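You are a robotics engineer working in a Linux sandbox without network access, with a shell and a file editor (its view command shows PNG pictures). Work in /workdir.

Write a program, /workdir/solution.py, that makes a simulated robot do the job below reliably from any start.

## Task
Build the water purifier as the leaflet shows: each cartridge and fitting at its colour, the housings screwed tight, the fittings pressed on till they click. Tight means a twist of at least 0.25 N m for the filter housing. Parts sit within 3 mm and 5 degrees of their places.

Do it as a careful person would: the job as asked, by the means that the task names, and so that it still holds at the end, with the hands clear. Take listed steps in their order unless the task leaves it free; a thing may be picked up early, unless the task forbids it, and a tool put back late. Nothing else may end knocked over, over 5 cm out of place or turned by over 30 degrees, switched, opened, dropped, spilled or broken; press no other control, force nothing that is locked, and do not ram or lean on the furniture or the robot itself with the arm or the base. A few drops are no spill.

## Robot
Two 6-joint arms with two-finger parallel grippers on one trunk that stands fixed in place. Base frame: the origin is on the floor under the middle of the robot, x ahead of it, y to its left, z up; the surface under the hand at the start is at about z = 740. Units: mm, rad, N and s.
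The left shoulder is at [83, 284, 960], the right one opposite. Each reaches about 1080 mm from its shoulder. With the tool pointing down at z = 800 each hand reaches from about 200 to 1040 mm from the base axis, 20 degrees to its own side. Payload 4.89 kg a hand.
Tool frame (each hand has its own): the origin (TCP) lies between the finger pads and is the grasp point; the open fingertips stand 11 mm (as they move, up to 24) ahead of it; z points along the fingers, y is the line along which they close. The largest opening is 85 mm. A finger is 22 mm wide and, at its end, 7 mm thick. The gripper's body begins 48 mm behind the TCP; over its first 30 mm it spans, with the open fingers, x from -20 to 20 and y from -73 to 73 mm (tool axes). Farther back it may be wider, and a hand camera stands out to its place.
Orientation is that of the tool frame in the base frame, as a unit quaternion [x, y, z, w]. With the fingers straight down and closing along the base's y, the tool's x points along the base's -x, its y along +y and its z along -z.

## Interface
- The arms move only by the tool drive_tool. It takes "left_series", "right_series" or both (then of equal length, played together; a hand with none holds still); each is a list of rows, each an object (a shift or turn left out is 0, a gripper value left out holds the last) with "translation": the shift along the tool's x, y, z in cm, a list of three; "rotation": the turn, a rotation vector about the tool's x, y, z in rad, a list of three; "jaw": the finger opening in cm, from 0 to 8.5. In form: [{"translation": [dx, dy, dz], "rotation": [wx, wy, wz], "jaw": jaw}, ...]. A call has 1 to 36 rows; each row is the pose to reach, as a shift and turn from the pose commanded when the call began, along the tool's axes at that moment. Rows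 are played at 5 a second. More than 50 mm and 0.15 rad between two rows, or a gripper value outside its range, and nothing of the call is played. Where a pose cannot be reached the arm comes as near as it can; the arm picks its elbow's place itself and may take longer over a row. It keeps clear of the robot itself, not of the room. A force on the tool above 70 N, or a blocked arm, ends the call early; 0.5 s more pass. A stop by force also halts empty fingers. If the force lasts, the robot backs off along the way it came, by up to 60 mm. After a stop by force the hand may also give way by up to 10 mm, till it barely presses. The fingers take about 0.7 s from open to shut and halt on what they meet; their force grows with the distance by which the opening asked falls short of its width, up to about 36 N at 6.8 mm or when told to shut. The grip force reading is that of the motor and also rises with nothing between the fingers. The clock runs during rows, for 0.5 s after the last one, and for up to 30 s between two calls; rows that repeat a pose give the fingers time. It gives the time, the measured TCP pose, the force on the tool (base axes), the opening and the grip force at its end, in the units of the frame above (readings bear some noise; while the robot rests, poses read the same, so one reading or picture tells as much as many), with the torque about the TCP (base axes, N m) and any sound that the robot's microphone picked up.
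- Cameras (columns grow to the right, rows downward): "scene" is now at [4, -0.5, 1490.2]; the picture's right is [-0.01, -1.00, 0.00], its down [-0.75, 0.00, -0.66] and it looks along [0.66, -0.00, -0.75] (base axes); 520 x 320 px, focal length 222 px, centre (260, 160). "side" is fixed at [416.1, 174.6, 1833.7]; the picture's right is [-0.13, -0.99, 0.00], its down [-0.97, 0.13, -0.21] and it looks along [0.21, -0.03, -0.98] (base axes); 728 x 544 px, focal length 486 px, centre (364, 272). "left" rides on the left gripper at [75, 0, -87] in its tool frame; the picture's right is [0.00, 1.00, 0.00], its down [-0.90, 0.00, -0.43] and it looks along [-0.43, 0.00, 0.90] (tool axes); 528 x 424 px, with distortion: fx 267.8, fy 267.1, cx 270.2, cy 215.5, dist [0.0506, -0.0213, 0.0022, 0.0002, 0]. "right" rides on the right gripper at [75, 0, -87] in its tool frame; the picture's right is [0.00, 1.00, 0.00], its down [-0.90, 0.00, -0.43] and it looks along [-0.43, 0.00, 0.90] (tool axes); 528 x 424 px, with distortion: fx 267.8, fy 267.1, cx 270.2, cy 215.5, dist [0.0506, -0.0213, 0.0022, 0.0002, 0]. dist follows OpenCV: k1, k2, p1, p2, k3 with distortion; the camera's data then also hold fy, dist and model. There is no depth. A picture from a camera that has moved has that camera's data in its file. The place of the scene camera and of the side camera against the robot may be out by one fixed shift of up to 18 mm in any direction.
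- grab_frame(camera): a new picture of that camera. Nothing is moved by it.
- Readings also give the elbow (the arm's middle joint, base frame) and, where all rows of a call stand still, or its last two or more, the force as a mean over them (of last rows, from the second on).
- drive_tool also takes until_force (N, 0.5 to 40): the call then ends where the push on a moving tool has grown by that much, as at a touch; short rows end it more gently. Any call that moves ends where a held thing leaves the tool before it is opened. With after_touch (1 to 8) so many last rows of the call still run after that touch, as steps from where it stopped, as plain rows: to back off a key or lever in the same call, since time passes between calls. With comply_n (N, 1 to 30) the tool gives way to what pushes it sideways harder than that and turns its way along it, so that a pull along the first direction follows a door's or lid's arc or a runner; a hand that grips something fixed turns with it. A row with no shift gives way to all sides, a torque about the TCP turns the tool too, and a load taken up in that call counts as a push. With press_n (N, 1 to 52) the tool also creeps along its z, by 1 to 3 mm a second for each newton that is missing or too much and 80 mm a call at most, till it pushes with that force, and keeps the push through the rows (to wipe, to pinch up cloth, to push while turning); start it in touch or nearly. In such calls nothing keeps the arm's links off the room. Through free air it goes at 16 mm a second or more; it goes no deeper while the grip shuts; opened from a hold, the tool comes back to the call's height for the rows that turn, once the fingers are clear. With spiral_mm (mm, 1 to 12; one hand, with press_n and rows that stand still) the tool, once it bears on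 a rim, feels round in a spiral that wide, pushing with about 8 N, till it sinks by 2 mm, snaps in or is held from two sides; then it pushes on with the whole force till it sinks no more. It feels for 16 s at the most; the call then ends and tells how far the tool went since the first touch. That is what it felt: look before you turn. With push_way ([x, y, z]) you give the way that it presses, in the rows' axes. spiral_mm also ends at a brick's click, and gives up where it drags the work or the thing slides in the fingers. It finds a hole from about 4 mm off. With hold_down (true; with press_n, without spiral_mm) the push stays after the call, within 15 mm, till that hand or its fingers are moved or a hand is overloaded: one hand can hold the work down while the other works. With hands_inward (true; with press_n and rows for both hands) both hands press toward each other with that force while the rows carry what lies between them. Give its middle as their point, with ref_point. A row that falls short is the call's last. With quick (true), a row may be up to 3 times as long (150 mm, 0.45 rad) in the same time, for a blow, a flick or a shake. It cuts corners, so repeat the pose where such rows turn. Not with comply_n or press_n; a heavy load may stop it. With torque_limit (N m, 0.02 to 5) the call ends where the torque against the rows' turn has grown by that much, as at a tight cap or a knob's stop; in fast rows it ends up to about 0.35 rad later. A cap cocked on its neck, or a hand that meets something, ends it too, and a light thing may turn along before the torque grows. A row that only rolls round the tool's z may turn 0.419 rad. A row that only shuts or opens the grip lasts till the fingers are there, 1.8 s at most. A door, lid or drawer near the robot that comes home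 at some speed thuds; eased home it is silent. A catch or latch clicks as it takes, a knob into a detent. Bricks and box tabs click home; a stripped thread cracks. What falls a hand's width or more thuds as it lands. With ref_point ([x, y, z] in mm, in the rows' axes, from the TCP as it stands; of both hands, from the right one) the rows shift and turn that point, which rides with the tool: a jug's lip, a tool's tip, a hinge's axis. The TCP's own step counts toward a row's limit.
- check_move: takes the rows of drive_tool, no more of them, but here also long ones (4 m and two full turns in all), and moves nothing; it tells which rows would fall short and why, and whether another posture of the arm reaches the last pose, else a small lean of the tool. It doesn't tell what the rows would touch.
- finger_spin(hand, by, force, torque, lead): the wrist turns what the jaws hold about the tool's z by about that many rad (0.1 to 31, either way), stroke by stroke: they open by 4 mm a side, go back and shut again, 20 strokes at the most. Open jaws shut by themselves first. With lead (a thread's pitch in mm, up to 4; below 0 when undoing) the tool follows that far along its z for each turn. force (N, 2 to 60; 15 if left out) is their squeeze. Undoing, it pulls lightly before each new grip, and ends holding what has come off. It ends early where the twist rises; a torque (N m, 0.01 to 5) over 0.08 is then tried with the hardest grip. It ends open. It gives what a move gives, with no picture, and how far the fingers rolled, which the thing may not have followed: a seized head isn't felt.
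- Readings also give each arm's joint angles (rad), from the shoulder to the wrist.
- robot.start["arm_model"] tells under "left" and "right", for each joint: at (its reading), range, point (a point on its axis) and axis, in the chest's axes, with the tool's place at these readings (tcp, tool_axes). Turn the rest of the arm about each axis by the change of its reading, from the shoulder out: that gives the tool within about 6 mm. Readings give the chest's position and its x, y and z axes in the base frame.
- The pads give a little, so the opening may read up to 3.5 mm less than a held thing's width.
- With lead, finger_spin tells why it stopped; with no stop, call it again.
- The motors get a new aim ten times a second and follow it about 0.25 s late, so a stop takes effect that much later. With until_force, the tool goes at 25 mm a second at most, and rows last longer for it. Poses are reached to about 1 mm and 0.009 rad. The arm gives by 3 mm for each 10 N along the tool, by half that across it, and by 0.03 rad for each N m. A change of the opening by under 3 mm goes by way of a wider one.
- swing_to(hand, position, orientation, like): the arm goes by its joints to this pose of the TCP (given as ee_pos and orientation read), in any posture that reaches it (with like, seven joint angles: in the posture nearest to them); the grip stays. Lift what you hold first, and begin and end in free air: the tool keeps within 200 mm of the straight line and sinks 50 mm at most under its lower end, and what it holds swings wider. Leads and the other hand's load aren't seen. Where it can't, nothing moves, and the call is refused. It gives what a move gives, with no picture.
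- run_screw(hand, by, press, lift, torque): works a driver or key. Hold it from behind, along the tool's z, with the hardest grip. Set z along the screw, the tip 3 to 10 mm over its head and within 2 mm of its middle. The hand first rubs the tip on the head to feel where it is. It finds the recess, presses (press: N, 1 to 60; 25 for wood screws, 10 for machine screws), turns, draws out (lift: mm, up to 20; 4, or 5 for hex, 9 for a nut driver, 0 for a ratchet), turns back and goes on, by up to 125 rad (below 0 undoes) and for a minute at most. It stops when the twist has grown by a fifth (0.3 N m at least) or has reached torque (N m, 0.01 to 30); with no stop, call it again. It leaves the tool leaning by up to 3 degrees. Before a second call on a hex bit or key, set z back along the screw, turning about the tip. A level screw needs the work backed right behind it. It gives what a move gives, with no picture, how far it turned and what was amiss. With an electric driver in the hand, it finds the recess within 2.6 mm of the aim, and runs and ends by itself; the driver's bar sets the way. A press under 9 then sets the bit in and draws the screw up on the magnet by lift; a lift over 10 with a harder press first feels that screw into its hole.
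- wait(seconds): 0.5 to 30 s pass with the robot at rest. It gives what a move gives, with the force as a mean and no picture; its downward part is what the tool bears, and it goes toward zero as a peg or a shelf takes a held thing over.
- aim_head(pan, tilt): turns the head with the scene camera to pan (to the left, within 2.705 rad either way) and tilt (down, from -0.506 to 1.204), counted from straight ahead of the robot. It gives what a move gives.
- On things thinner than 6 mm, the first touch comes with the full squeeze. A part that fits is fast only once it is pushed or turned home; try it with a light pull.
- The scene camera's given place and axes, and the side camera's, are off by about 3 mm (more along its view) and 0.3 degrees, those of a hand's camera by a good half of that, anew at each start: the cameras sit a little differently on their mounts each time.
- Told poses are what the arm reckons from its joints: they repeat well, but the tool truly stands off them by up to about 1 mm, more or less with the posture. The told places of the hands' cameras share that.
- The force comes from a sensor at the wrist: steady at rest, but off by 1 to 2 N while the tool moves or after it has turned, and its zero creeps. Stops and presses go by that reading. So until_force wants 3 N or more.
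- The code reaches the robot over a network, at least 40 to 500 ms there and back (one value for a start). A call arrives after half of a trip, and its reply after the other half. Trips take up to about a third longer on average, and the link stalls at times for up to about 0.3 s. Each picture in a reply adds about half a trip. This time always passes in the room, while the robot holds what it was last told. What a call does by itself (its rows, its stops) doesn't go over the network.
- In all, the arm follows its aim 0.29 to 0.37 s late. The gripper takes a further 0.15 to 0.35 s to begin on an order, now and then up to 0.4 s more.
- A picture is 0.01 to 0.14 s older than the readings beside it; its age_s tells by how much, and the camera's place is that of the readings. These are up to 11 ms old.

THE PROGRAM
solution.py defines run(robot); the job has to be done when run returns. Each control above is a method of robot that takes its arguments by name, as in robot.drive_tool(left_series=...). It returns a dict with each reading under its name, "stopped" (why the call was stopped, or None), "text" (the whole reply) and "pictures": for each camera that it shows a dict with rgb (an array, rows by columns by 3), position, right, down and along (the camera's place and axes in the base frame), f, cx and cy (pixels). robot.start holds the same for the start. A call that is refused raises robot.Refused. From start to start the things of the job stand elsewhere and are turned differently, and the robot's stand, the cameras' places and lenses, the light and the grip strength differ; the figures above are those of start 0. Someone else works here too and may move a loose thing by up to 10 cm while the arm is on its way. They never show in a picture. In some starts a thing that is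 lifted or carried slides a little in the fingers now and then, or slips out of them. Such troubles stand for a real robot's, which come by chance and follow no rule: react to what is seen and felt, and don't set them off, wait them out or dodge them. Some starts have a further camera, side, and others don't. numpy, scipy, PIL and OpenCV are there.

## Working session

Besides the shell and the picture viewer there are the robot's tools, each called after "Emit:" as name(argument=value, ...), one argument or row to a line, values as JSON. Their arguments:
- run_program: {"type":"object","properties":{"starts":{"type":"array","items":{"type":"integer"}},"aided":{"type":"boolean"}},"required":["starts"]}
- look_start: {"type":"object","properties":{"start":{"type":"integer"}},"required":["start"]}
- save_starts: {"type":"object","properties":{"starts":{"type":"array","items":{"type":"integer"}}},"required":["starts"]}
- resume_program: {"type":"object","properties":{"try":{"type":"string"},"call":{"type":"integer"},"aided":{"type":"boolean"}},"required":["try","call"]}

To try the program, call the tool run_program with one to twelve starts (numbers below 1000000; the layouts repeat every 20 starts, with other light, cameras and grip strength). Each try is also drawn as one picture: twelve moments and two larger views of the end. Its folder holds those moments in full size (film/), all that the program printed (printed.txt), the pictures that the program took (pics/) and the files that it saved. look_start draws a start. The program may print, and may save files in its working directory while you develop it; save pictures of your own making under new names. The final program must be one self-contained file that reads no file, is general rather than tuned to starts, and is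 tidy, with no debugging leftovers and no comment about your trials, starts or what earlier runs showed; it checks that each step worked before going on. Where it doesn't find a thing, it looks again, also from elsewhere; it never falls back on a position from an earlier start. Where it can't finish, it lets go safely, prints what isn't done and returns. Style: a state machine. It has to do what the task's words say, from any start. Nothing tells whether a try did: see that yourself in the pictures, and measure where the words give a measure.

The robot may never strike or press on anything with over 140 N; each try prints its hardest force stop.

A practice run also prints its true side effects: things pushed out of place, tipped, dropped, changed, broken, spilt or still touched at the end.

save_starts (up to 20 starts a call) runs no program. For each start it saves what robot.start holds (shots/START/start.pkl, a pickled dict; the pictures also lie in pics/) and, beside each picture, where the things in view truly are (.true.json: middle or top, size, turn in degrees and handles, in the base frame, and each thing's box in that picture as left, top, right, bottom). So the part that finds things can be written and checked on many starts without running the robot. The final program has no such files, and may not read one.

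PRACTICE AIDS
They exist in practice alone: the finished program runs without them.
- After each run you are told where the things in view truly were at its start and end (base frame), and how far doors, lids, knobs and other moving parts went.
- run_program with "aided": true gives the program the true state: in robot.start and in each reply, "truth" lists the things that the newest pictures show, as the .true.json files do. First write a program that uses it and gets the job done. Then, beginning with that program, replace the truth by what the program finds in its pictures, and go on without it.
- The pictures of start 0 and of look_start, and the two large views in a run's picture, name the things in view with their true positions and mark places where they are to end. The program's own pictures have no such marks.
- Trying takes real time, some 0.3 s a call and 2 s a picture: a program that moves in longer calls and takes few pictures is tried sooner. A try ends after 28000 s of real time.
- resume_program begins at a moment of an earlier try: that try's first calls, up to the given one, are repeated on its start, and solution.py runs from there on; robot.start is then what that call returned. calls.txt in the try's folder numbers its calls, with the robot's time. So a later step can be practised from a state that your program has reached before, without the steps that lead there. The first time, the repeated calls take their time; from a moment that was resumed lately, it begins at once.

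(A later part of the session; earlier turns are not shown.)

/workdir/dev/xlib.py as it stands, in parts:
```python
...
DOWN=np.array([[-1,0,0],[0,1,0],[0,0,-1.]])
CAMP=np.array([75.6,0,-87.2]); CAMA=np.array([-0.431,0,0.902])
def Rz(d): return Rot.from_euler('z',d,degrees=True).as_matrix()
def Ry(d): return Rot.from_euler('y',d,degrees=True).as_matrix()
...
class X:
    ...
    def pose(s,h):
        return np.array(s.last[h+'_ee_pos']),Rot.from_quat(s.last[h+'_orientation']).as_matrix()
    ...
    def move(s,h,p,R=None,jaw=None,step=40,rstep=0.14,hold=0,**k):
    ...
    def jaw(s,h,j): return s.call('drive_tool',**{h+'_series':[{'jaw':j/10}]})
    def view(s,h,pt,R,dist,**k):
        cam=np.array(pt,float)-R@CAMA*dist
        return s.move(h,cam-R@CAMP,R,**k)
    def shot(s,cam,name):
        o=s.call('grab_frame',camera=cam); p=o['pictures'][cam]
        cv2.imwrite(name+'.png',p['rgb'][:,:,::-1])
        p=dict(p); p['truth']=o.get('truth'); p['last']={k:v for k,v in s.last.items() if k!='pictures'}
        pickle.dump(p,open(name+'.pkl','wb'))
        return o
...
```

View /workdir/pics/top0.png

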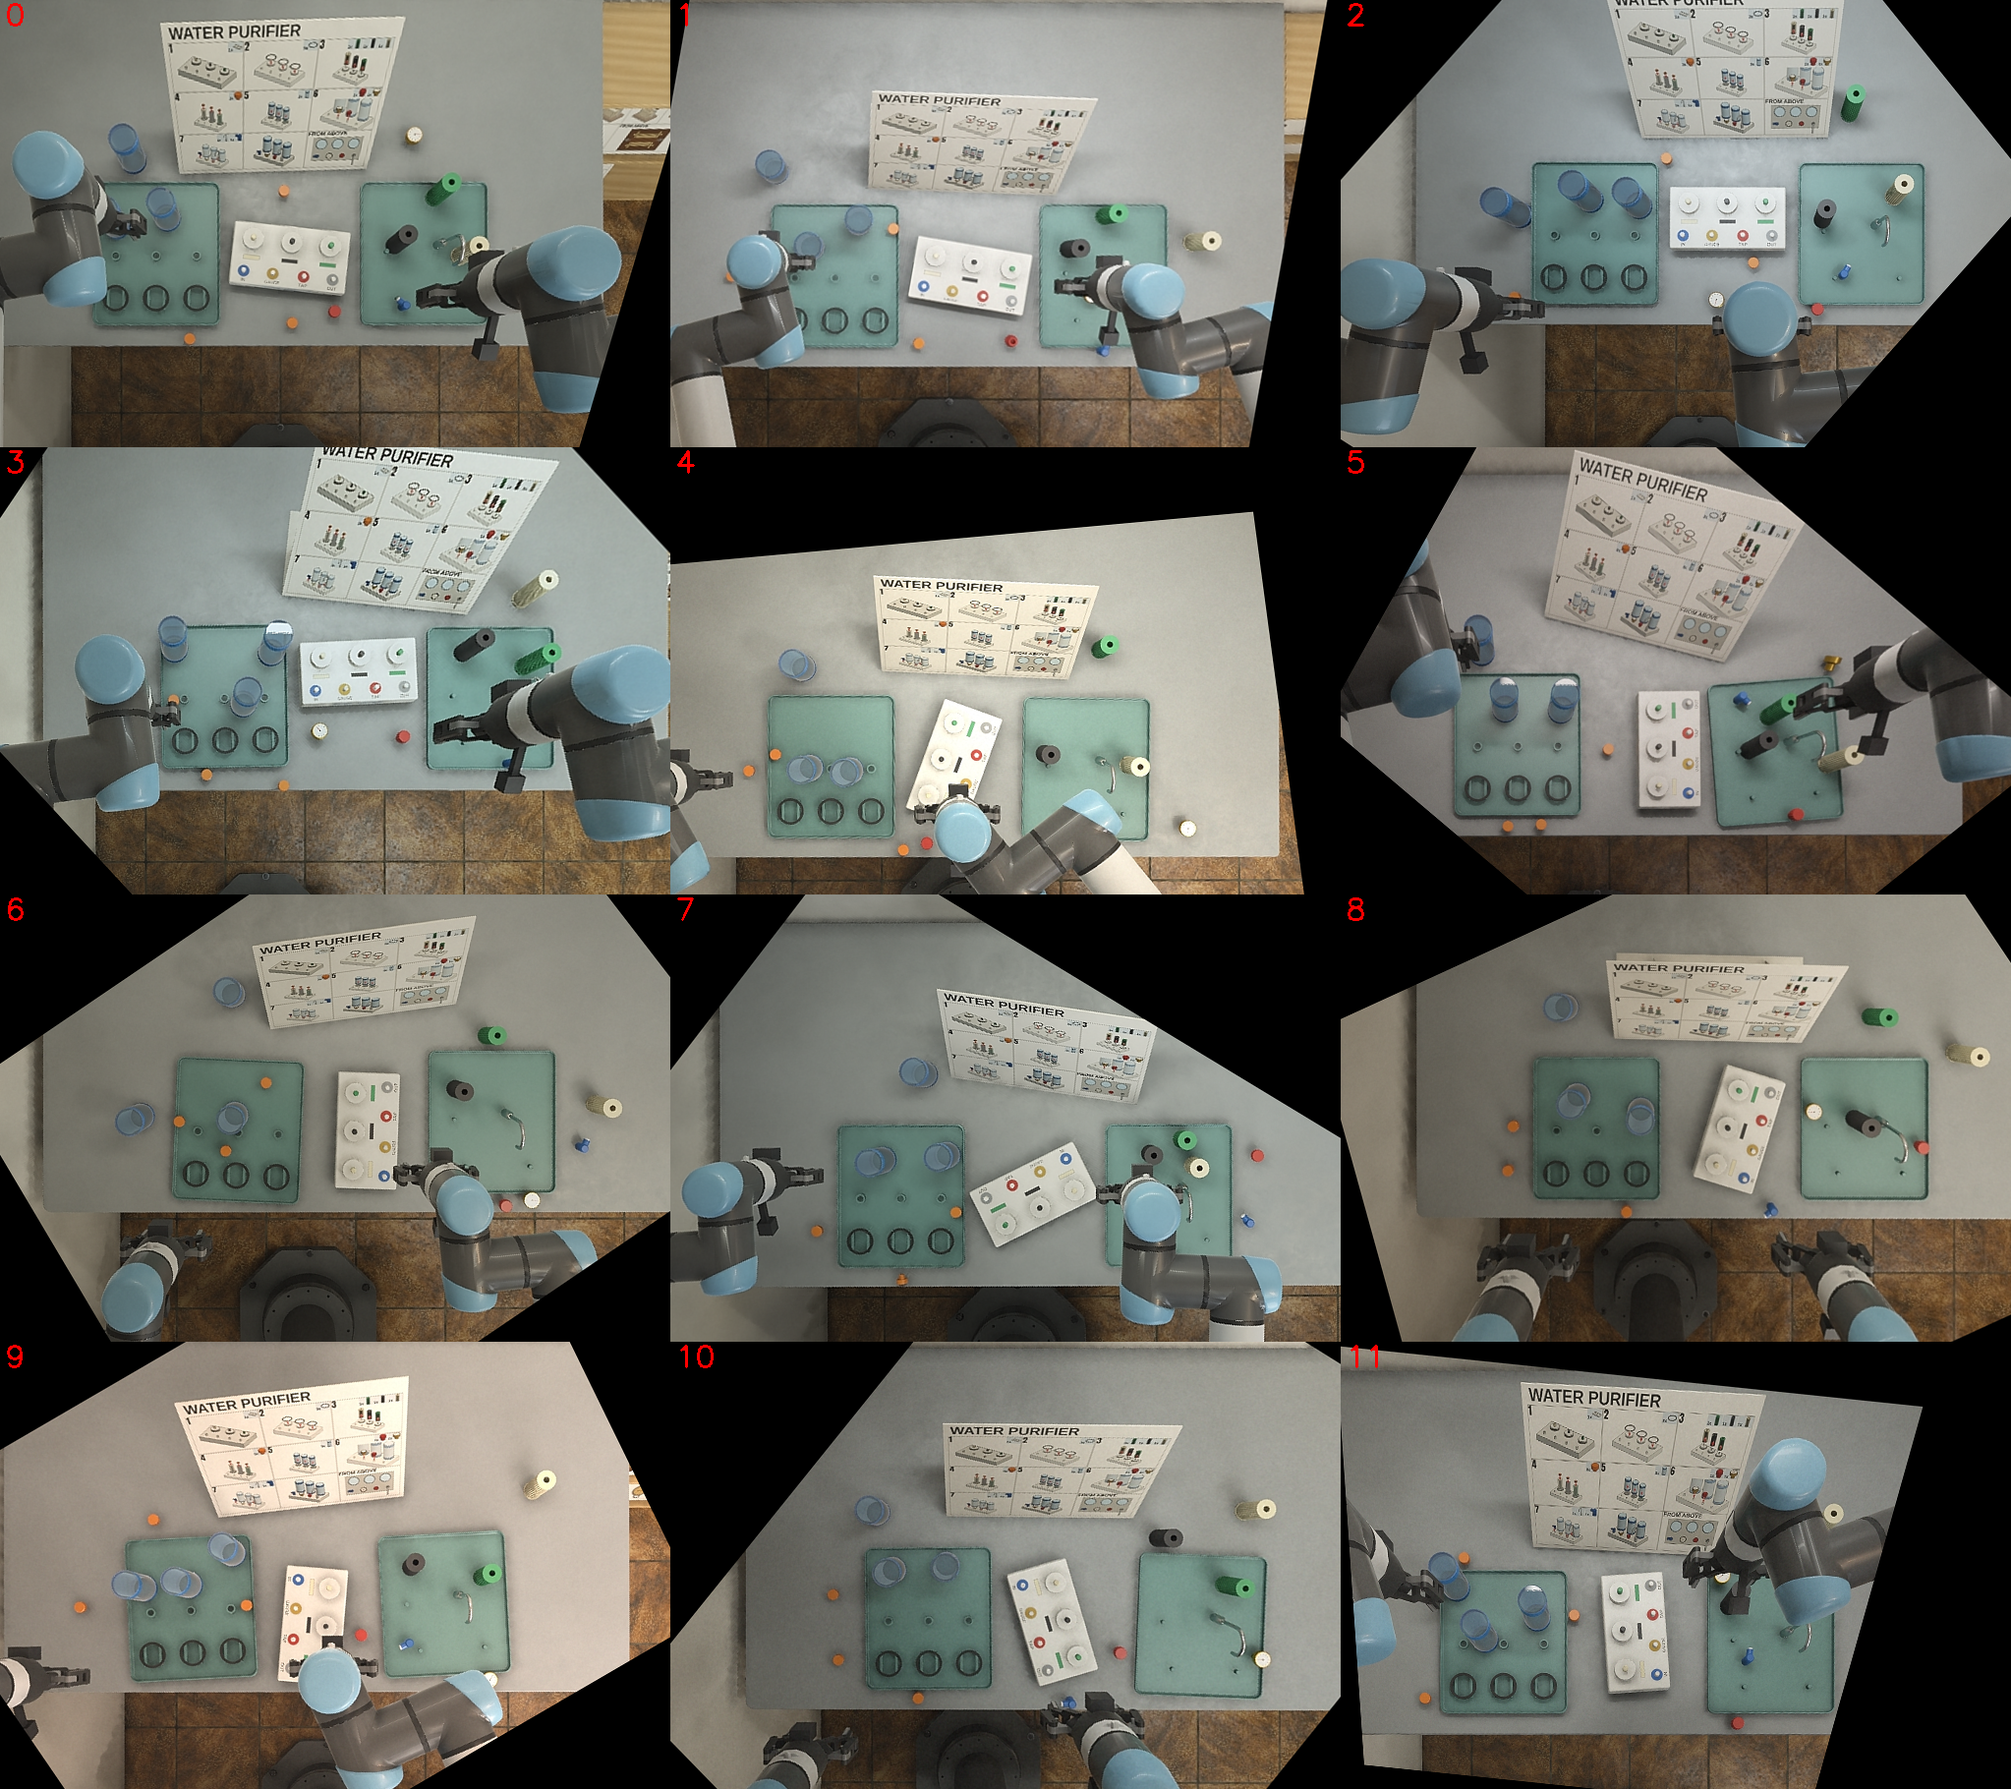

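View /workdir/pics/top1.png

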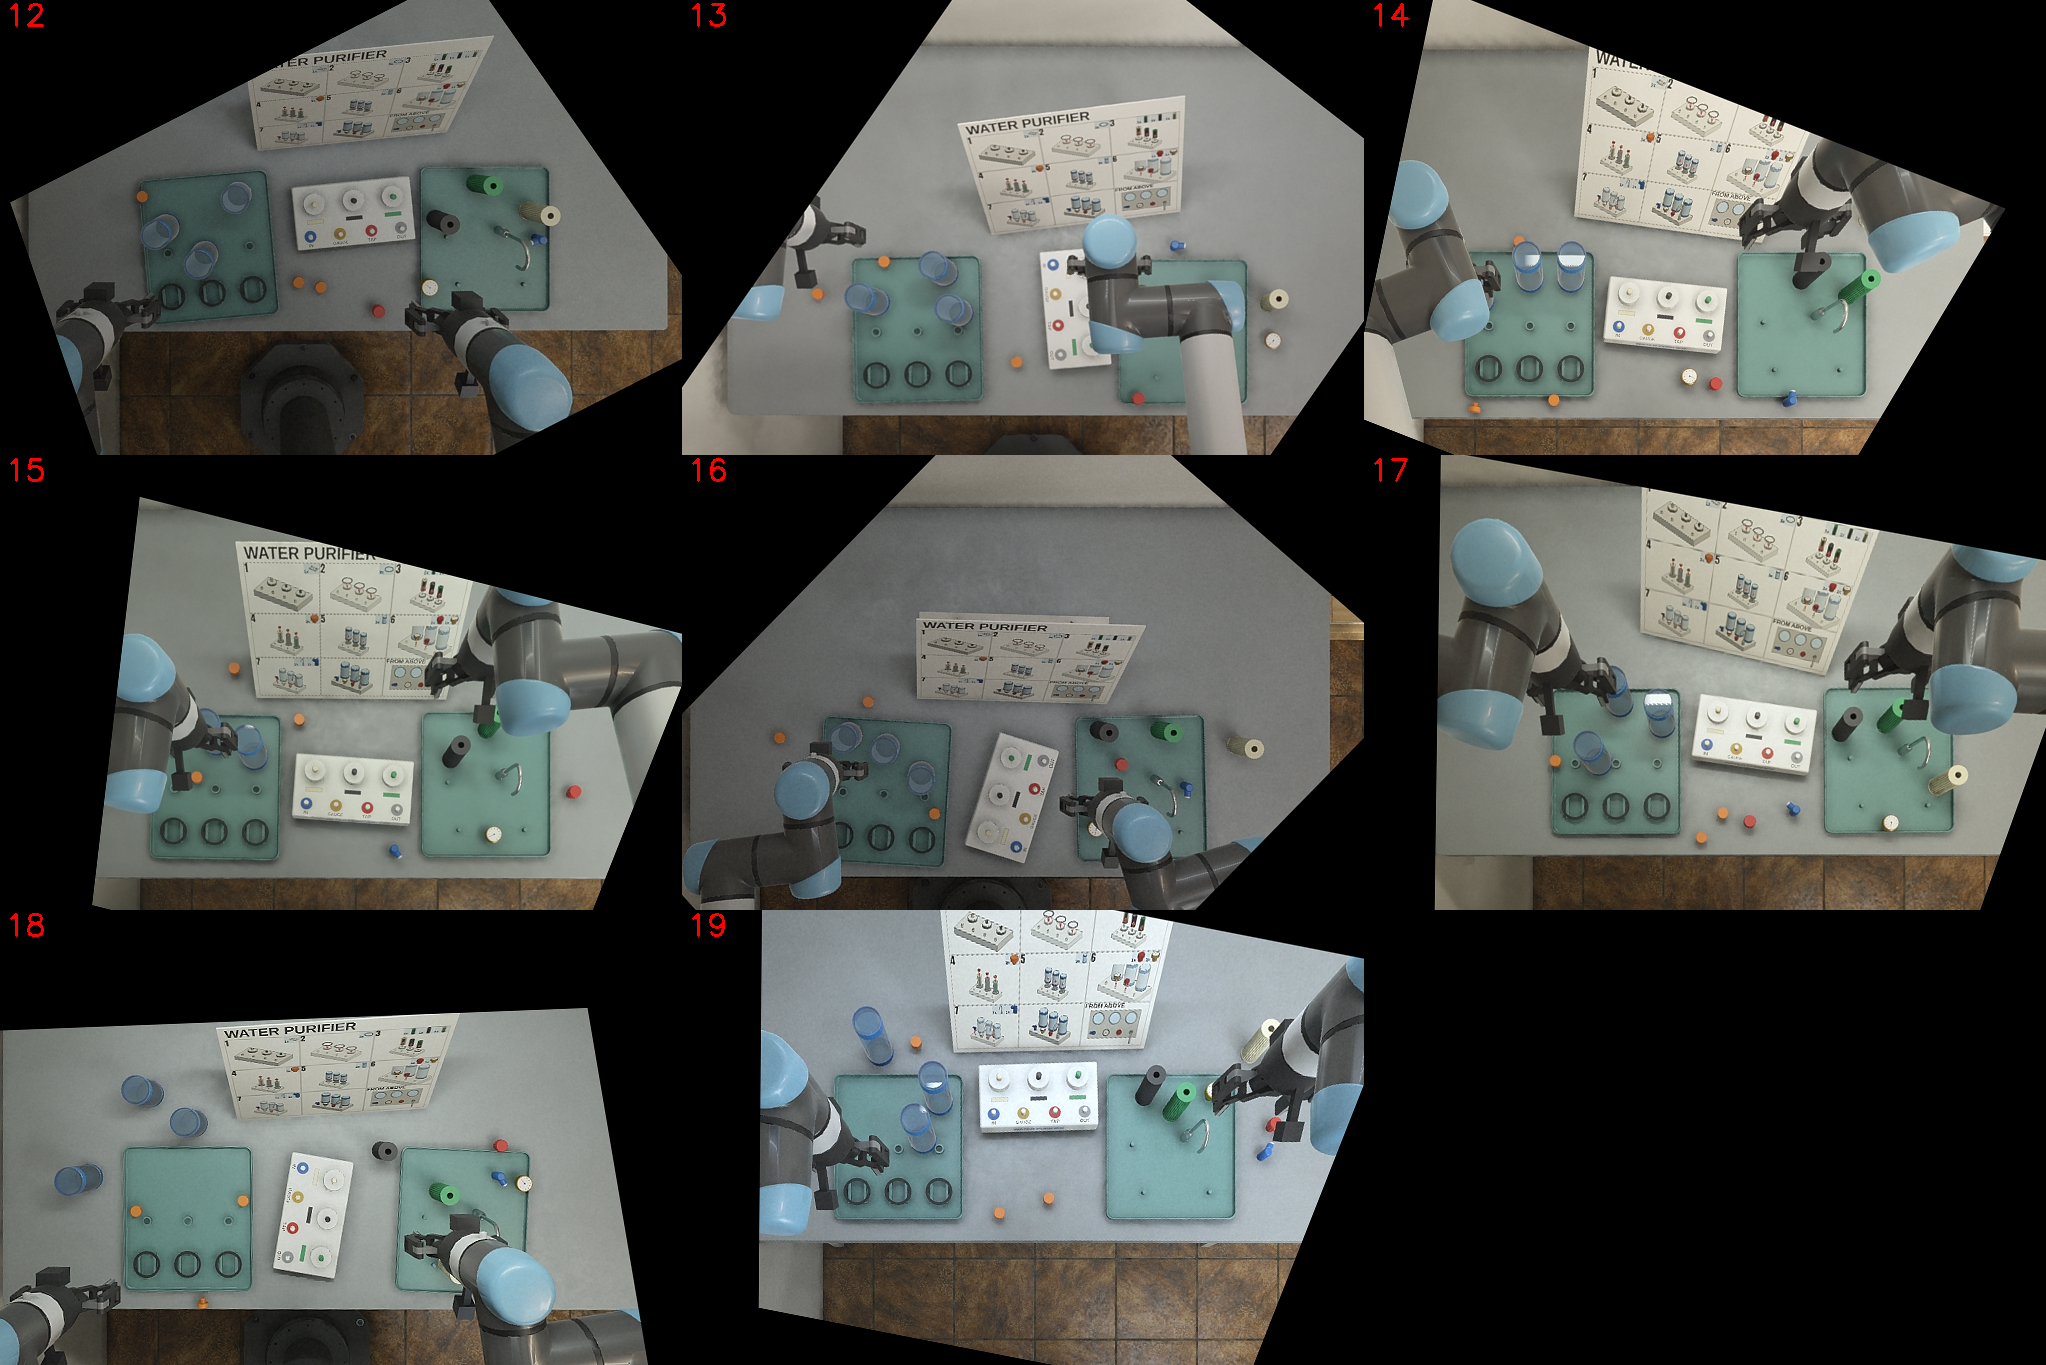

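```bash
cd /workdir; cat > dev/x2.py <<'E'
def run(robot):
    x=X(robot)
    x.move('right',[450,-450,1100],DOWN)
    def views(h,name,pt,L):
        for k,(yaw,tilt,d) in enumerate(L):
            R=Rz(yaw)@Ry(-tilt)@DOWN
            p,R0=x.pose(h)
            tgt=np.array(pt,float)-R@CAMA*d-R@CAMP
            if name!='base':
                x.move(h,[p[0],p[1],max(p[2],960)])
                x.move(h,[tgt[0],tgt[1],max(tgt[2],960)],R)
            x.move(h,tgt,R,hold=1); x.shot(h,f'{name}_{h[0]}{k}')
    B=[(0,0,260),(80,0,230),(160,0,230),(40,-25,240),(-80,0,230),(-20,0,170),(0,25,190)]
    views('left','base',[670,44,770],B)
    views('left','bung',[528,37,750],[(0,0,150),(90,0,150),(0,30,140)])
    views('left','ring',[583,250,754],[(0,0,150),(-90,0,150),(0,-25,150),(0,30,150)])
    views('left','hous',[763,315,810],[(0,0,215),(80,0,215),(0,30,185)])
    x.move('left',[600,350,1100],DOWN)
    views('right','base',[670,44,770],B[:2]+[(0,0,200),(-80,0,230),(-130,0,230),(-20,0,170)])
    views('right','knob',[552,-56,753],[(0,0,155),(90,0,155),(0,30,145)])
    views('right','elbow',[568,-206,760],[(0,0,160),(-90,0,160),(-41,25,150)])
    views('right','carb',[702,-194,800],[(0,0,200),(-90,0,200),(-30,30,180)])
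    views('right','spout',[690,-290,800],[(0,0,225),(-90,0,225),(80,0,225),(-60,25,215),(0,30,200)])
    views('right','gauge',[940,-232,754],[(0,0,170),(80,0,160),(80,25,150)])
    p,R=x.pose('right'); x.move('right',[p[0],p[1],1050])
    x.move('right',[550,-200,1050],DOWN)
    x.move('left',[550,150,960],DOWN)
    R=Rz(90)@Ry(-64.5)@DOWN
    x.view('right',[530,150,1030],R,260); x.shot('right','grip0')
    x.move('left',[550,150,960],Rz(-90)@DOWN); x.shot('right','grip1')
    x.jaw('left',58); x.shot('right','grip2'); x.shot('left','self58')
    x.jaw('left',25); x.shot('right','grip3'); x.shot('left','self25')
    x.jaw('left',0); x.shot('right','grip4'); x.shot('left','self0')
E
cat dev/xlib.py dev/x2.py > solution.py
```

```text
(no output)
```

Emit:
run_program(
  starts=[0],
)

```text
start 0: the program ran to its end; ended at 233 s after 152 calls; force stops 0; side effects: none; picture: runs/003_start0/film.png
truly, at the start (base frame, mm): purifier base middle [670.0, 44.0, 768.0], turned -96.0 degrees; sealing ring middle [583.0, 430.0, 754.0], turned -90.0 degrees; sediment cartridge middle [678.0, -341.0, 789.0], turned -142.0 degrees; top bung middle [492.0, 265.0, 750.0], turned -3.0 degrees; sealing ring middle [583.0, 340.0, 754.0], turned -90.0 degrees; carbon cartridge middle [702.0, -194.0, 789.0], turned -66.0 degrees; top bung middle [528.0, 37.0, 750.0], turned -106.0 degrees; sealing ring middle [583.0, 250.0, 754.0], turned -90.0 degrees; membrane cartridge middle [810.0, -284.0, 789.0], turned 77.0 degrees; top bung middle [821.0, 55.0, 750.0], turned 159.0 degrees; filter housing middle [746.0, 429.0, 801.0], turned 162.0 degrees; filter housing middle [894.0, 392.0, 797.0], turned -177.0 degrees; filter housing middle [763.0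, 315.0, 801.0], turned 135.0 degrees; inlet elbow middle [568.0, -206.0, 760.0], turned -131.0 degrees; pressure gauge middle [940.0, -232.0, 754.0], turned 48.0 degrees; tap knob middle [552.0, -56.0, 753.0], turned 41.0 degrees
truly, at the end (base frame, mm): purifier base middle [670.0, 44.0, 768.0], turned -96.0 degrees; sealing ring middle [583.0, 430.0, 754.0], turned -90.0 degrees; sediment cartridge middle [678.0, -341.0, 789.0], turned -142.0 degrees; top bung middle [492.0, 265.0, 750.0], turned -3.0 degrees; sealing ring middle [583.0, 340.0, 754.0], turned -90.0 degrees; carbon cartridge middle [702.0, -194.0, 789.0], turned -66.0 degrees; top bung middle [528.0, 37.0, 750.0], turned -106.0 degrees; sealing ring middle [583.0, 250.0, 754.0], turned -90.0 degrees; membrane cartridge middle [810.0, -284.0, 789.0], turned 77.0 degrees; top bung middle [821.0, 55.0, 750.0], turned 159.0 degrees; filter housing middle [746.0, 429.0, 801.0], turned 162.0 degrees; filter housing middle [894.0, 392.0, 797.0], turned -177.0 degrees; filter housing middle [763.0, 315.0, 801.0], turned 135.0 degrees; inlet elbow middle [568.0, -206.0, 760.0], turned -131.0 degrees; pressure gauge middle [940.0, -232.0, 754.0], turned 48.0 degrees; tap knob middle [552.0, -56.0, 753.0], turned 41.0 degrees
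```

```bash
cd /workdir; ls runs; cat runs/003*/printed.txt; python3 -c "
import cv2,numpy as np
ims=[cv2.resize(cv2.imread(f'shots/{s}/pics/000_{h}.png')[::-1,::-1],None,fx=.48,fy=.48,interpolation=cv2.INTER_AREA) for s in range(20) for h in ('left','right')]
cv2.imwrite('pics/hands.png',np.vstack([np.hstack(ims[i*8:i*8+8]) for i in range(5)]))
"
```

```text
002_start0
003_start0
```

View /workdir/pics/hands.png

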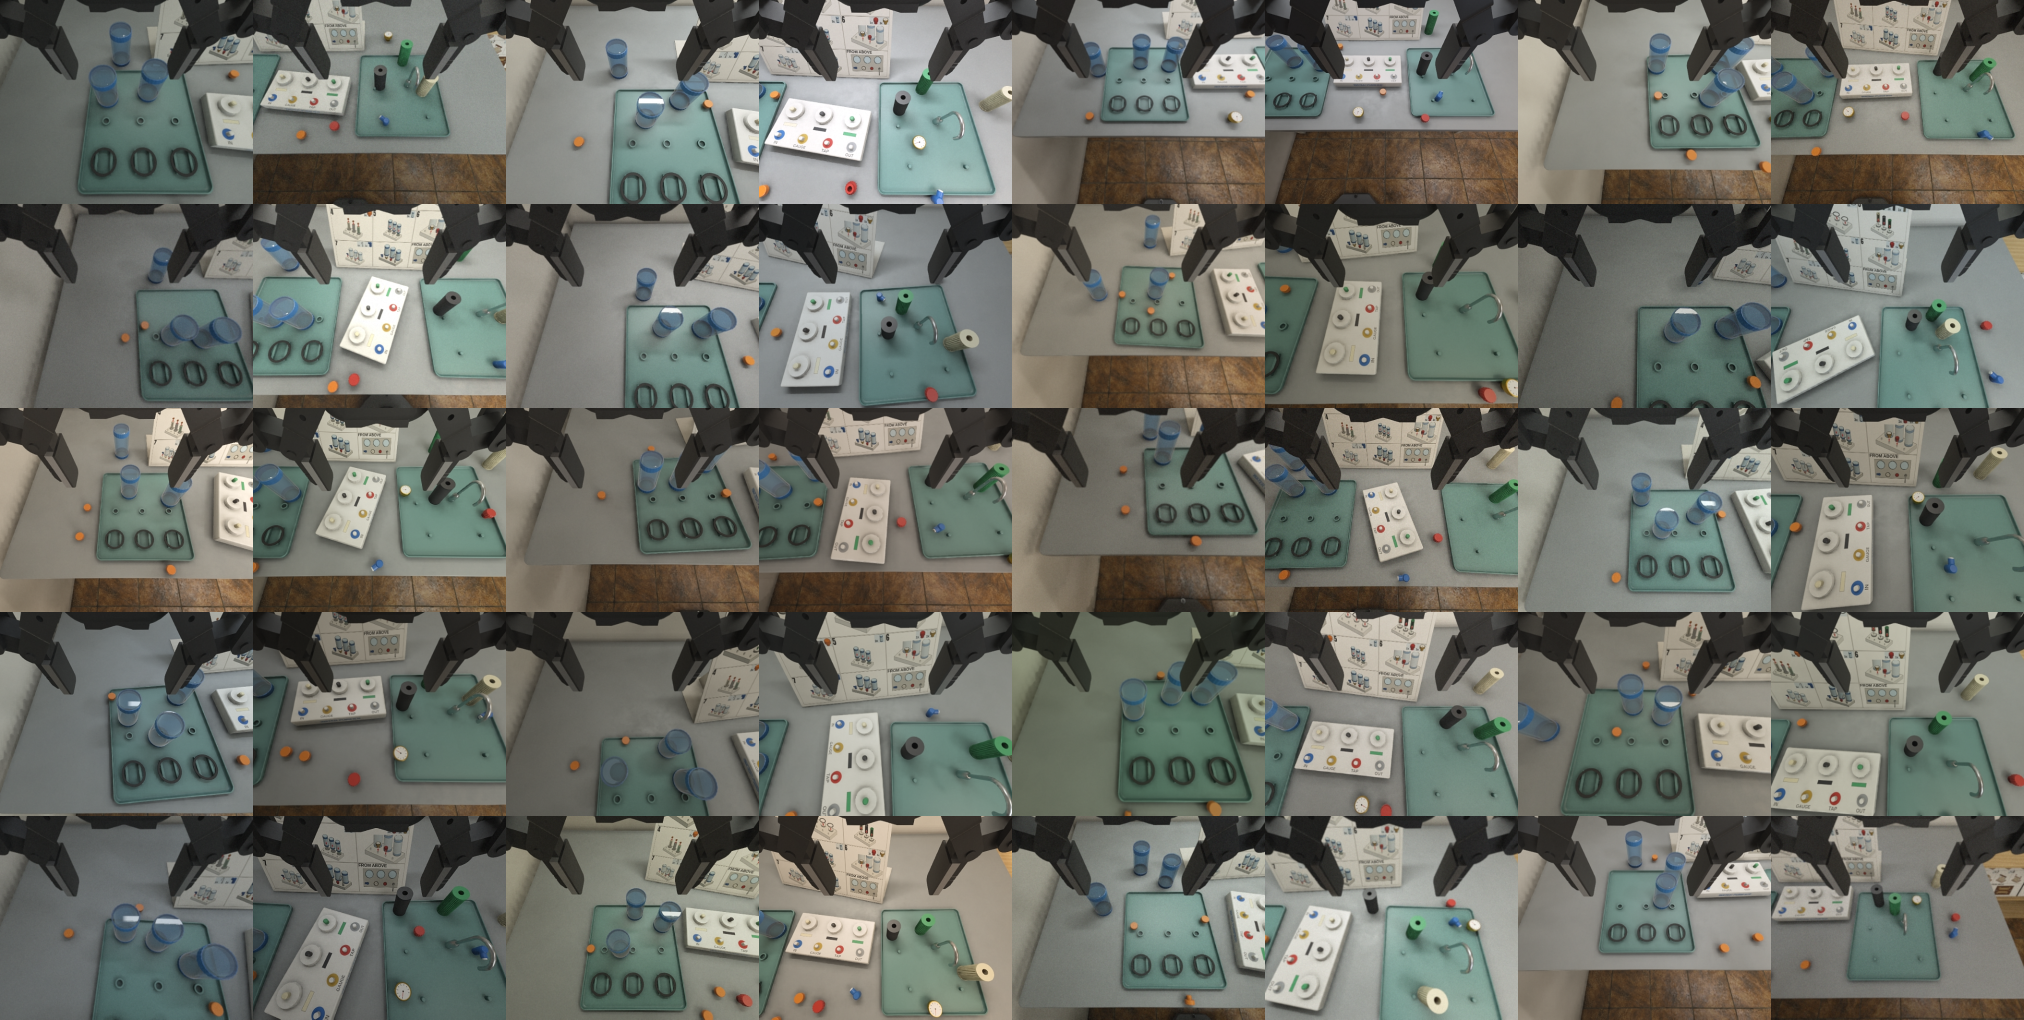

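```bash
cd /workdir; ls -l --time-style=full-iso runs/003_start0/{solution.py,base_l0.png,self0.png,film.png}; python3 -c "
import cv2,numpy as np,glob
d='runs/003_start0/'
def crop(n,s,c=(208,258)):
    im=cv2.imread(d+n+'.png')[::-1,::-1][c[0]-s:c[0]+s,c[1]-s:c[1]+s]
    im=cv2.resize(im,(330,330),interpolation=cv2.INTER_CUBIC); im=np.clip(im*1.4,0,255).astype(np.uint8); cv2.putText(im,n,(3,15),0,.5,(0,255,255)); return im
L=[(f'bung_l{k}',50) for k in range(3)]+[(f'knob_r{k}',50) for k in range(3)]+[(f'elbow_r{k}',55) for k in range(3)]+[(f'gauge_r{k}',55) for k in range(3)]+[(f'ring_l{k}',75) for k in (0,2,3)]+[(f'hous_l{k}',130) for k in range(3)]+[(f'carb_r{k}',100) for k in (2,)]+[(f'spout_r{k}',110) for k in range(5)]
ims=[crop(*l) for l in L]
cv2.imwrite('pics/a.png',np.vstack([np.hstack(ims[i*6:i*6+6]) for i in range(4)]))
ims=[np.clip(cv2.imread(d+n+'.png')[::-1,::-1]*1.3,0,255) for n in 'base_l5 base_l6 base_l3 self25 grip0 grip1 grip2 grip4'.split()]
cv2.imwrite('pics/b.png',np.vstack([np.hstack(ims[:4]),np.hstack(ims[4:])]))
"
```

```text
-rw-r--r-- 1 agent agent  295803 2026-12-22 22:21:00.941812858 +0000 runs/003_start0/base_l0.png
-rw-r--r-- 1 agent agent 1413977 1970-01-01 00:00:00.000000000 +0000 runs/003_start0/film.png
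-rw-r--r-- 1 agent agent  298936 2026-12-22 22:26:01.141799377 +0000 runs/003_start0/self0.png
-rw-r--r-- 1 agent agent    4639 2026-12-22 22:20:52.490620106 +0000 runs/003_start0/solution.py[ WARN:0@0.670] global loadsave.cpp:1063 imwrite_ Unsupported depth image for selected encoder is fallbacked to CV_8U.
```

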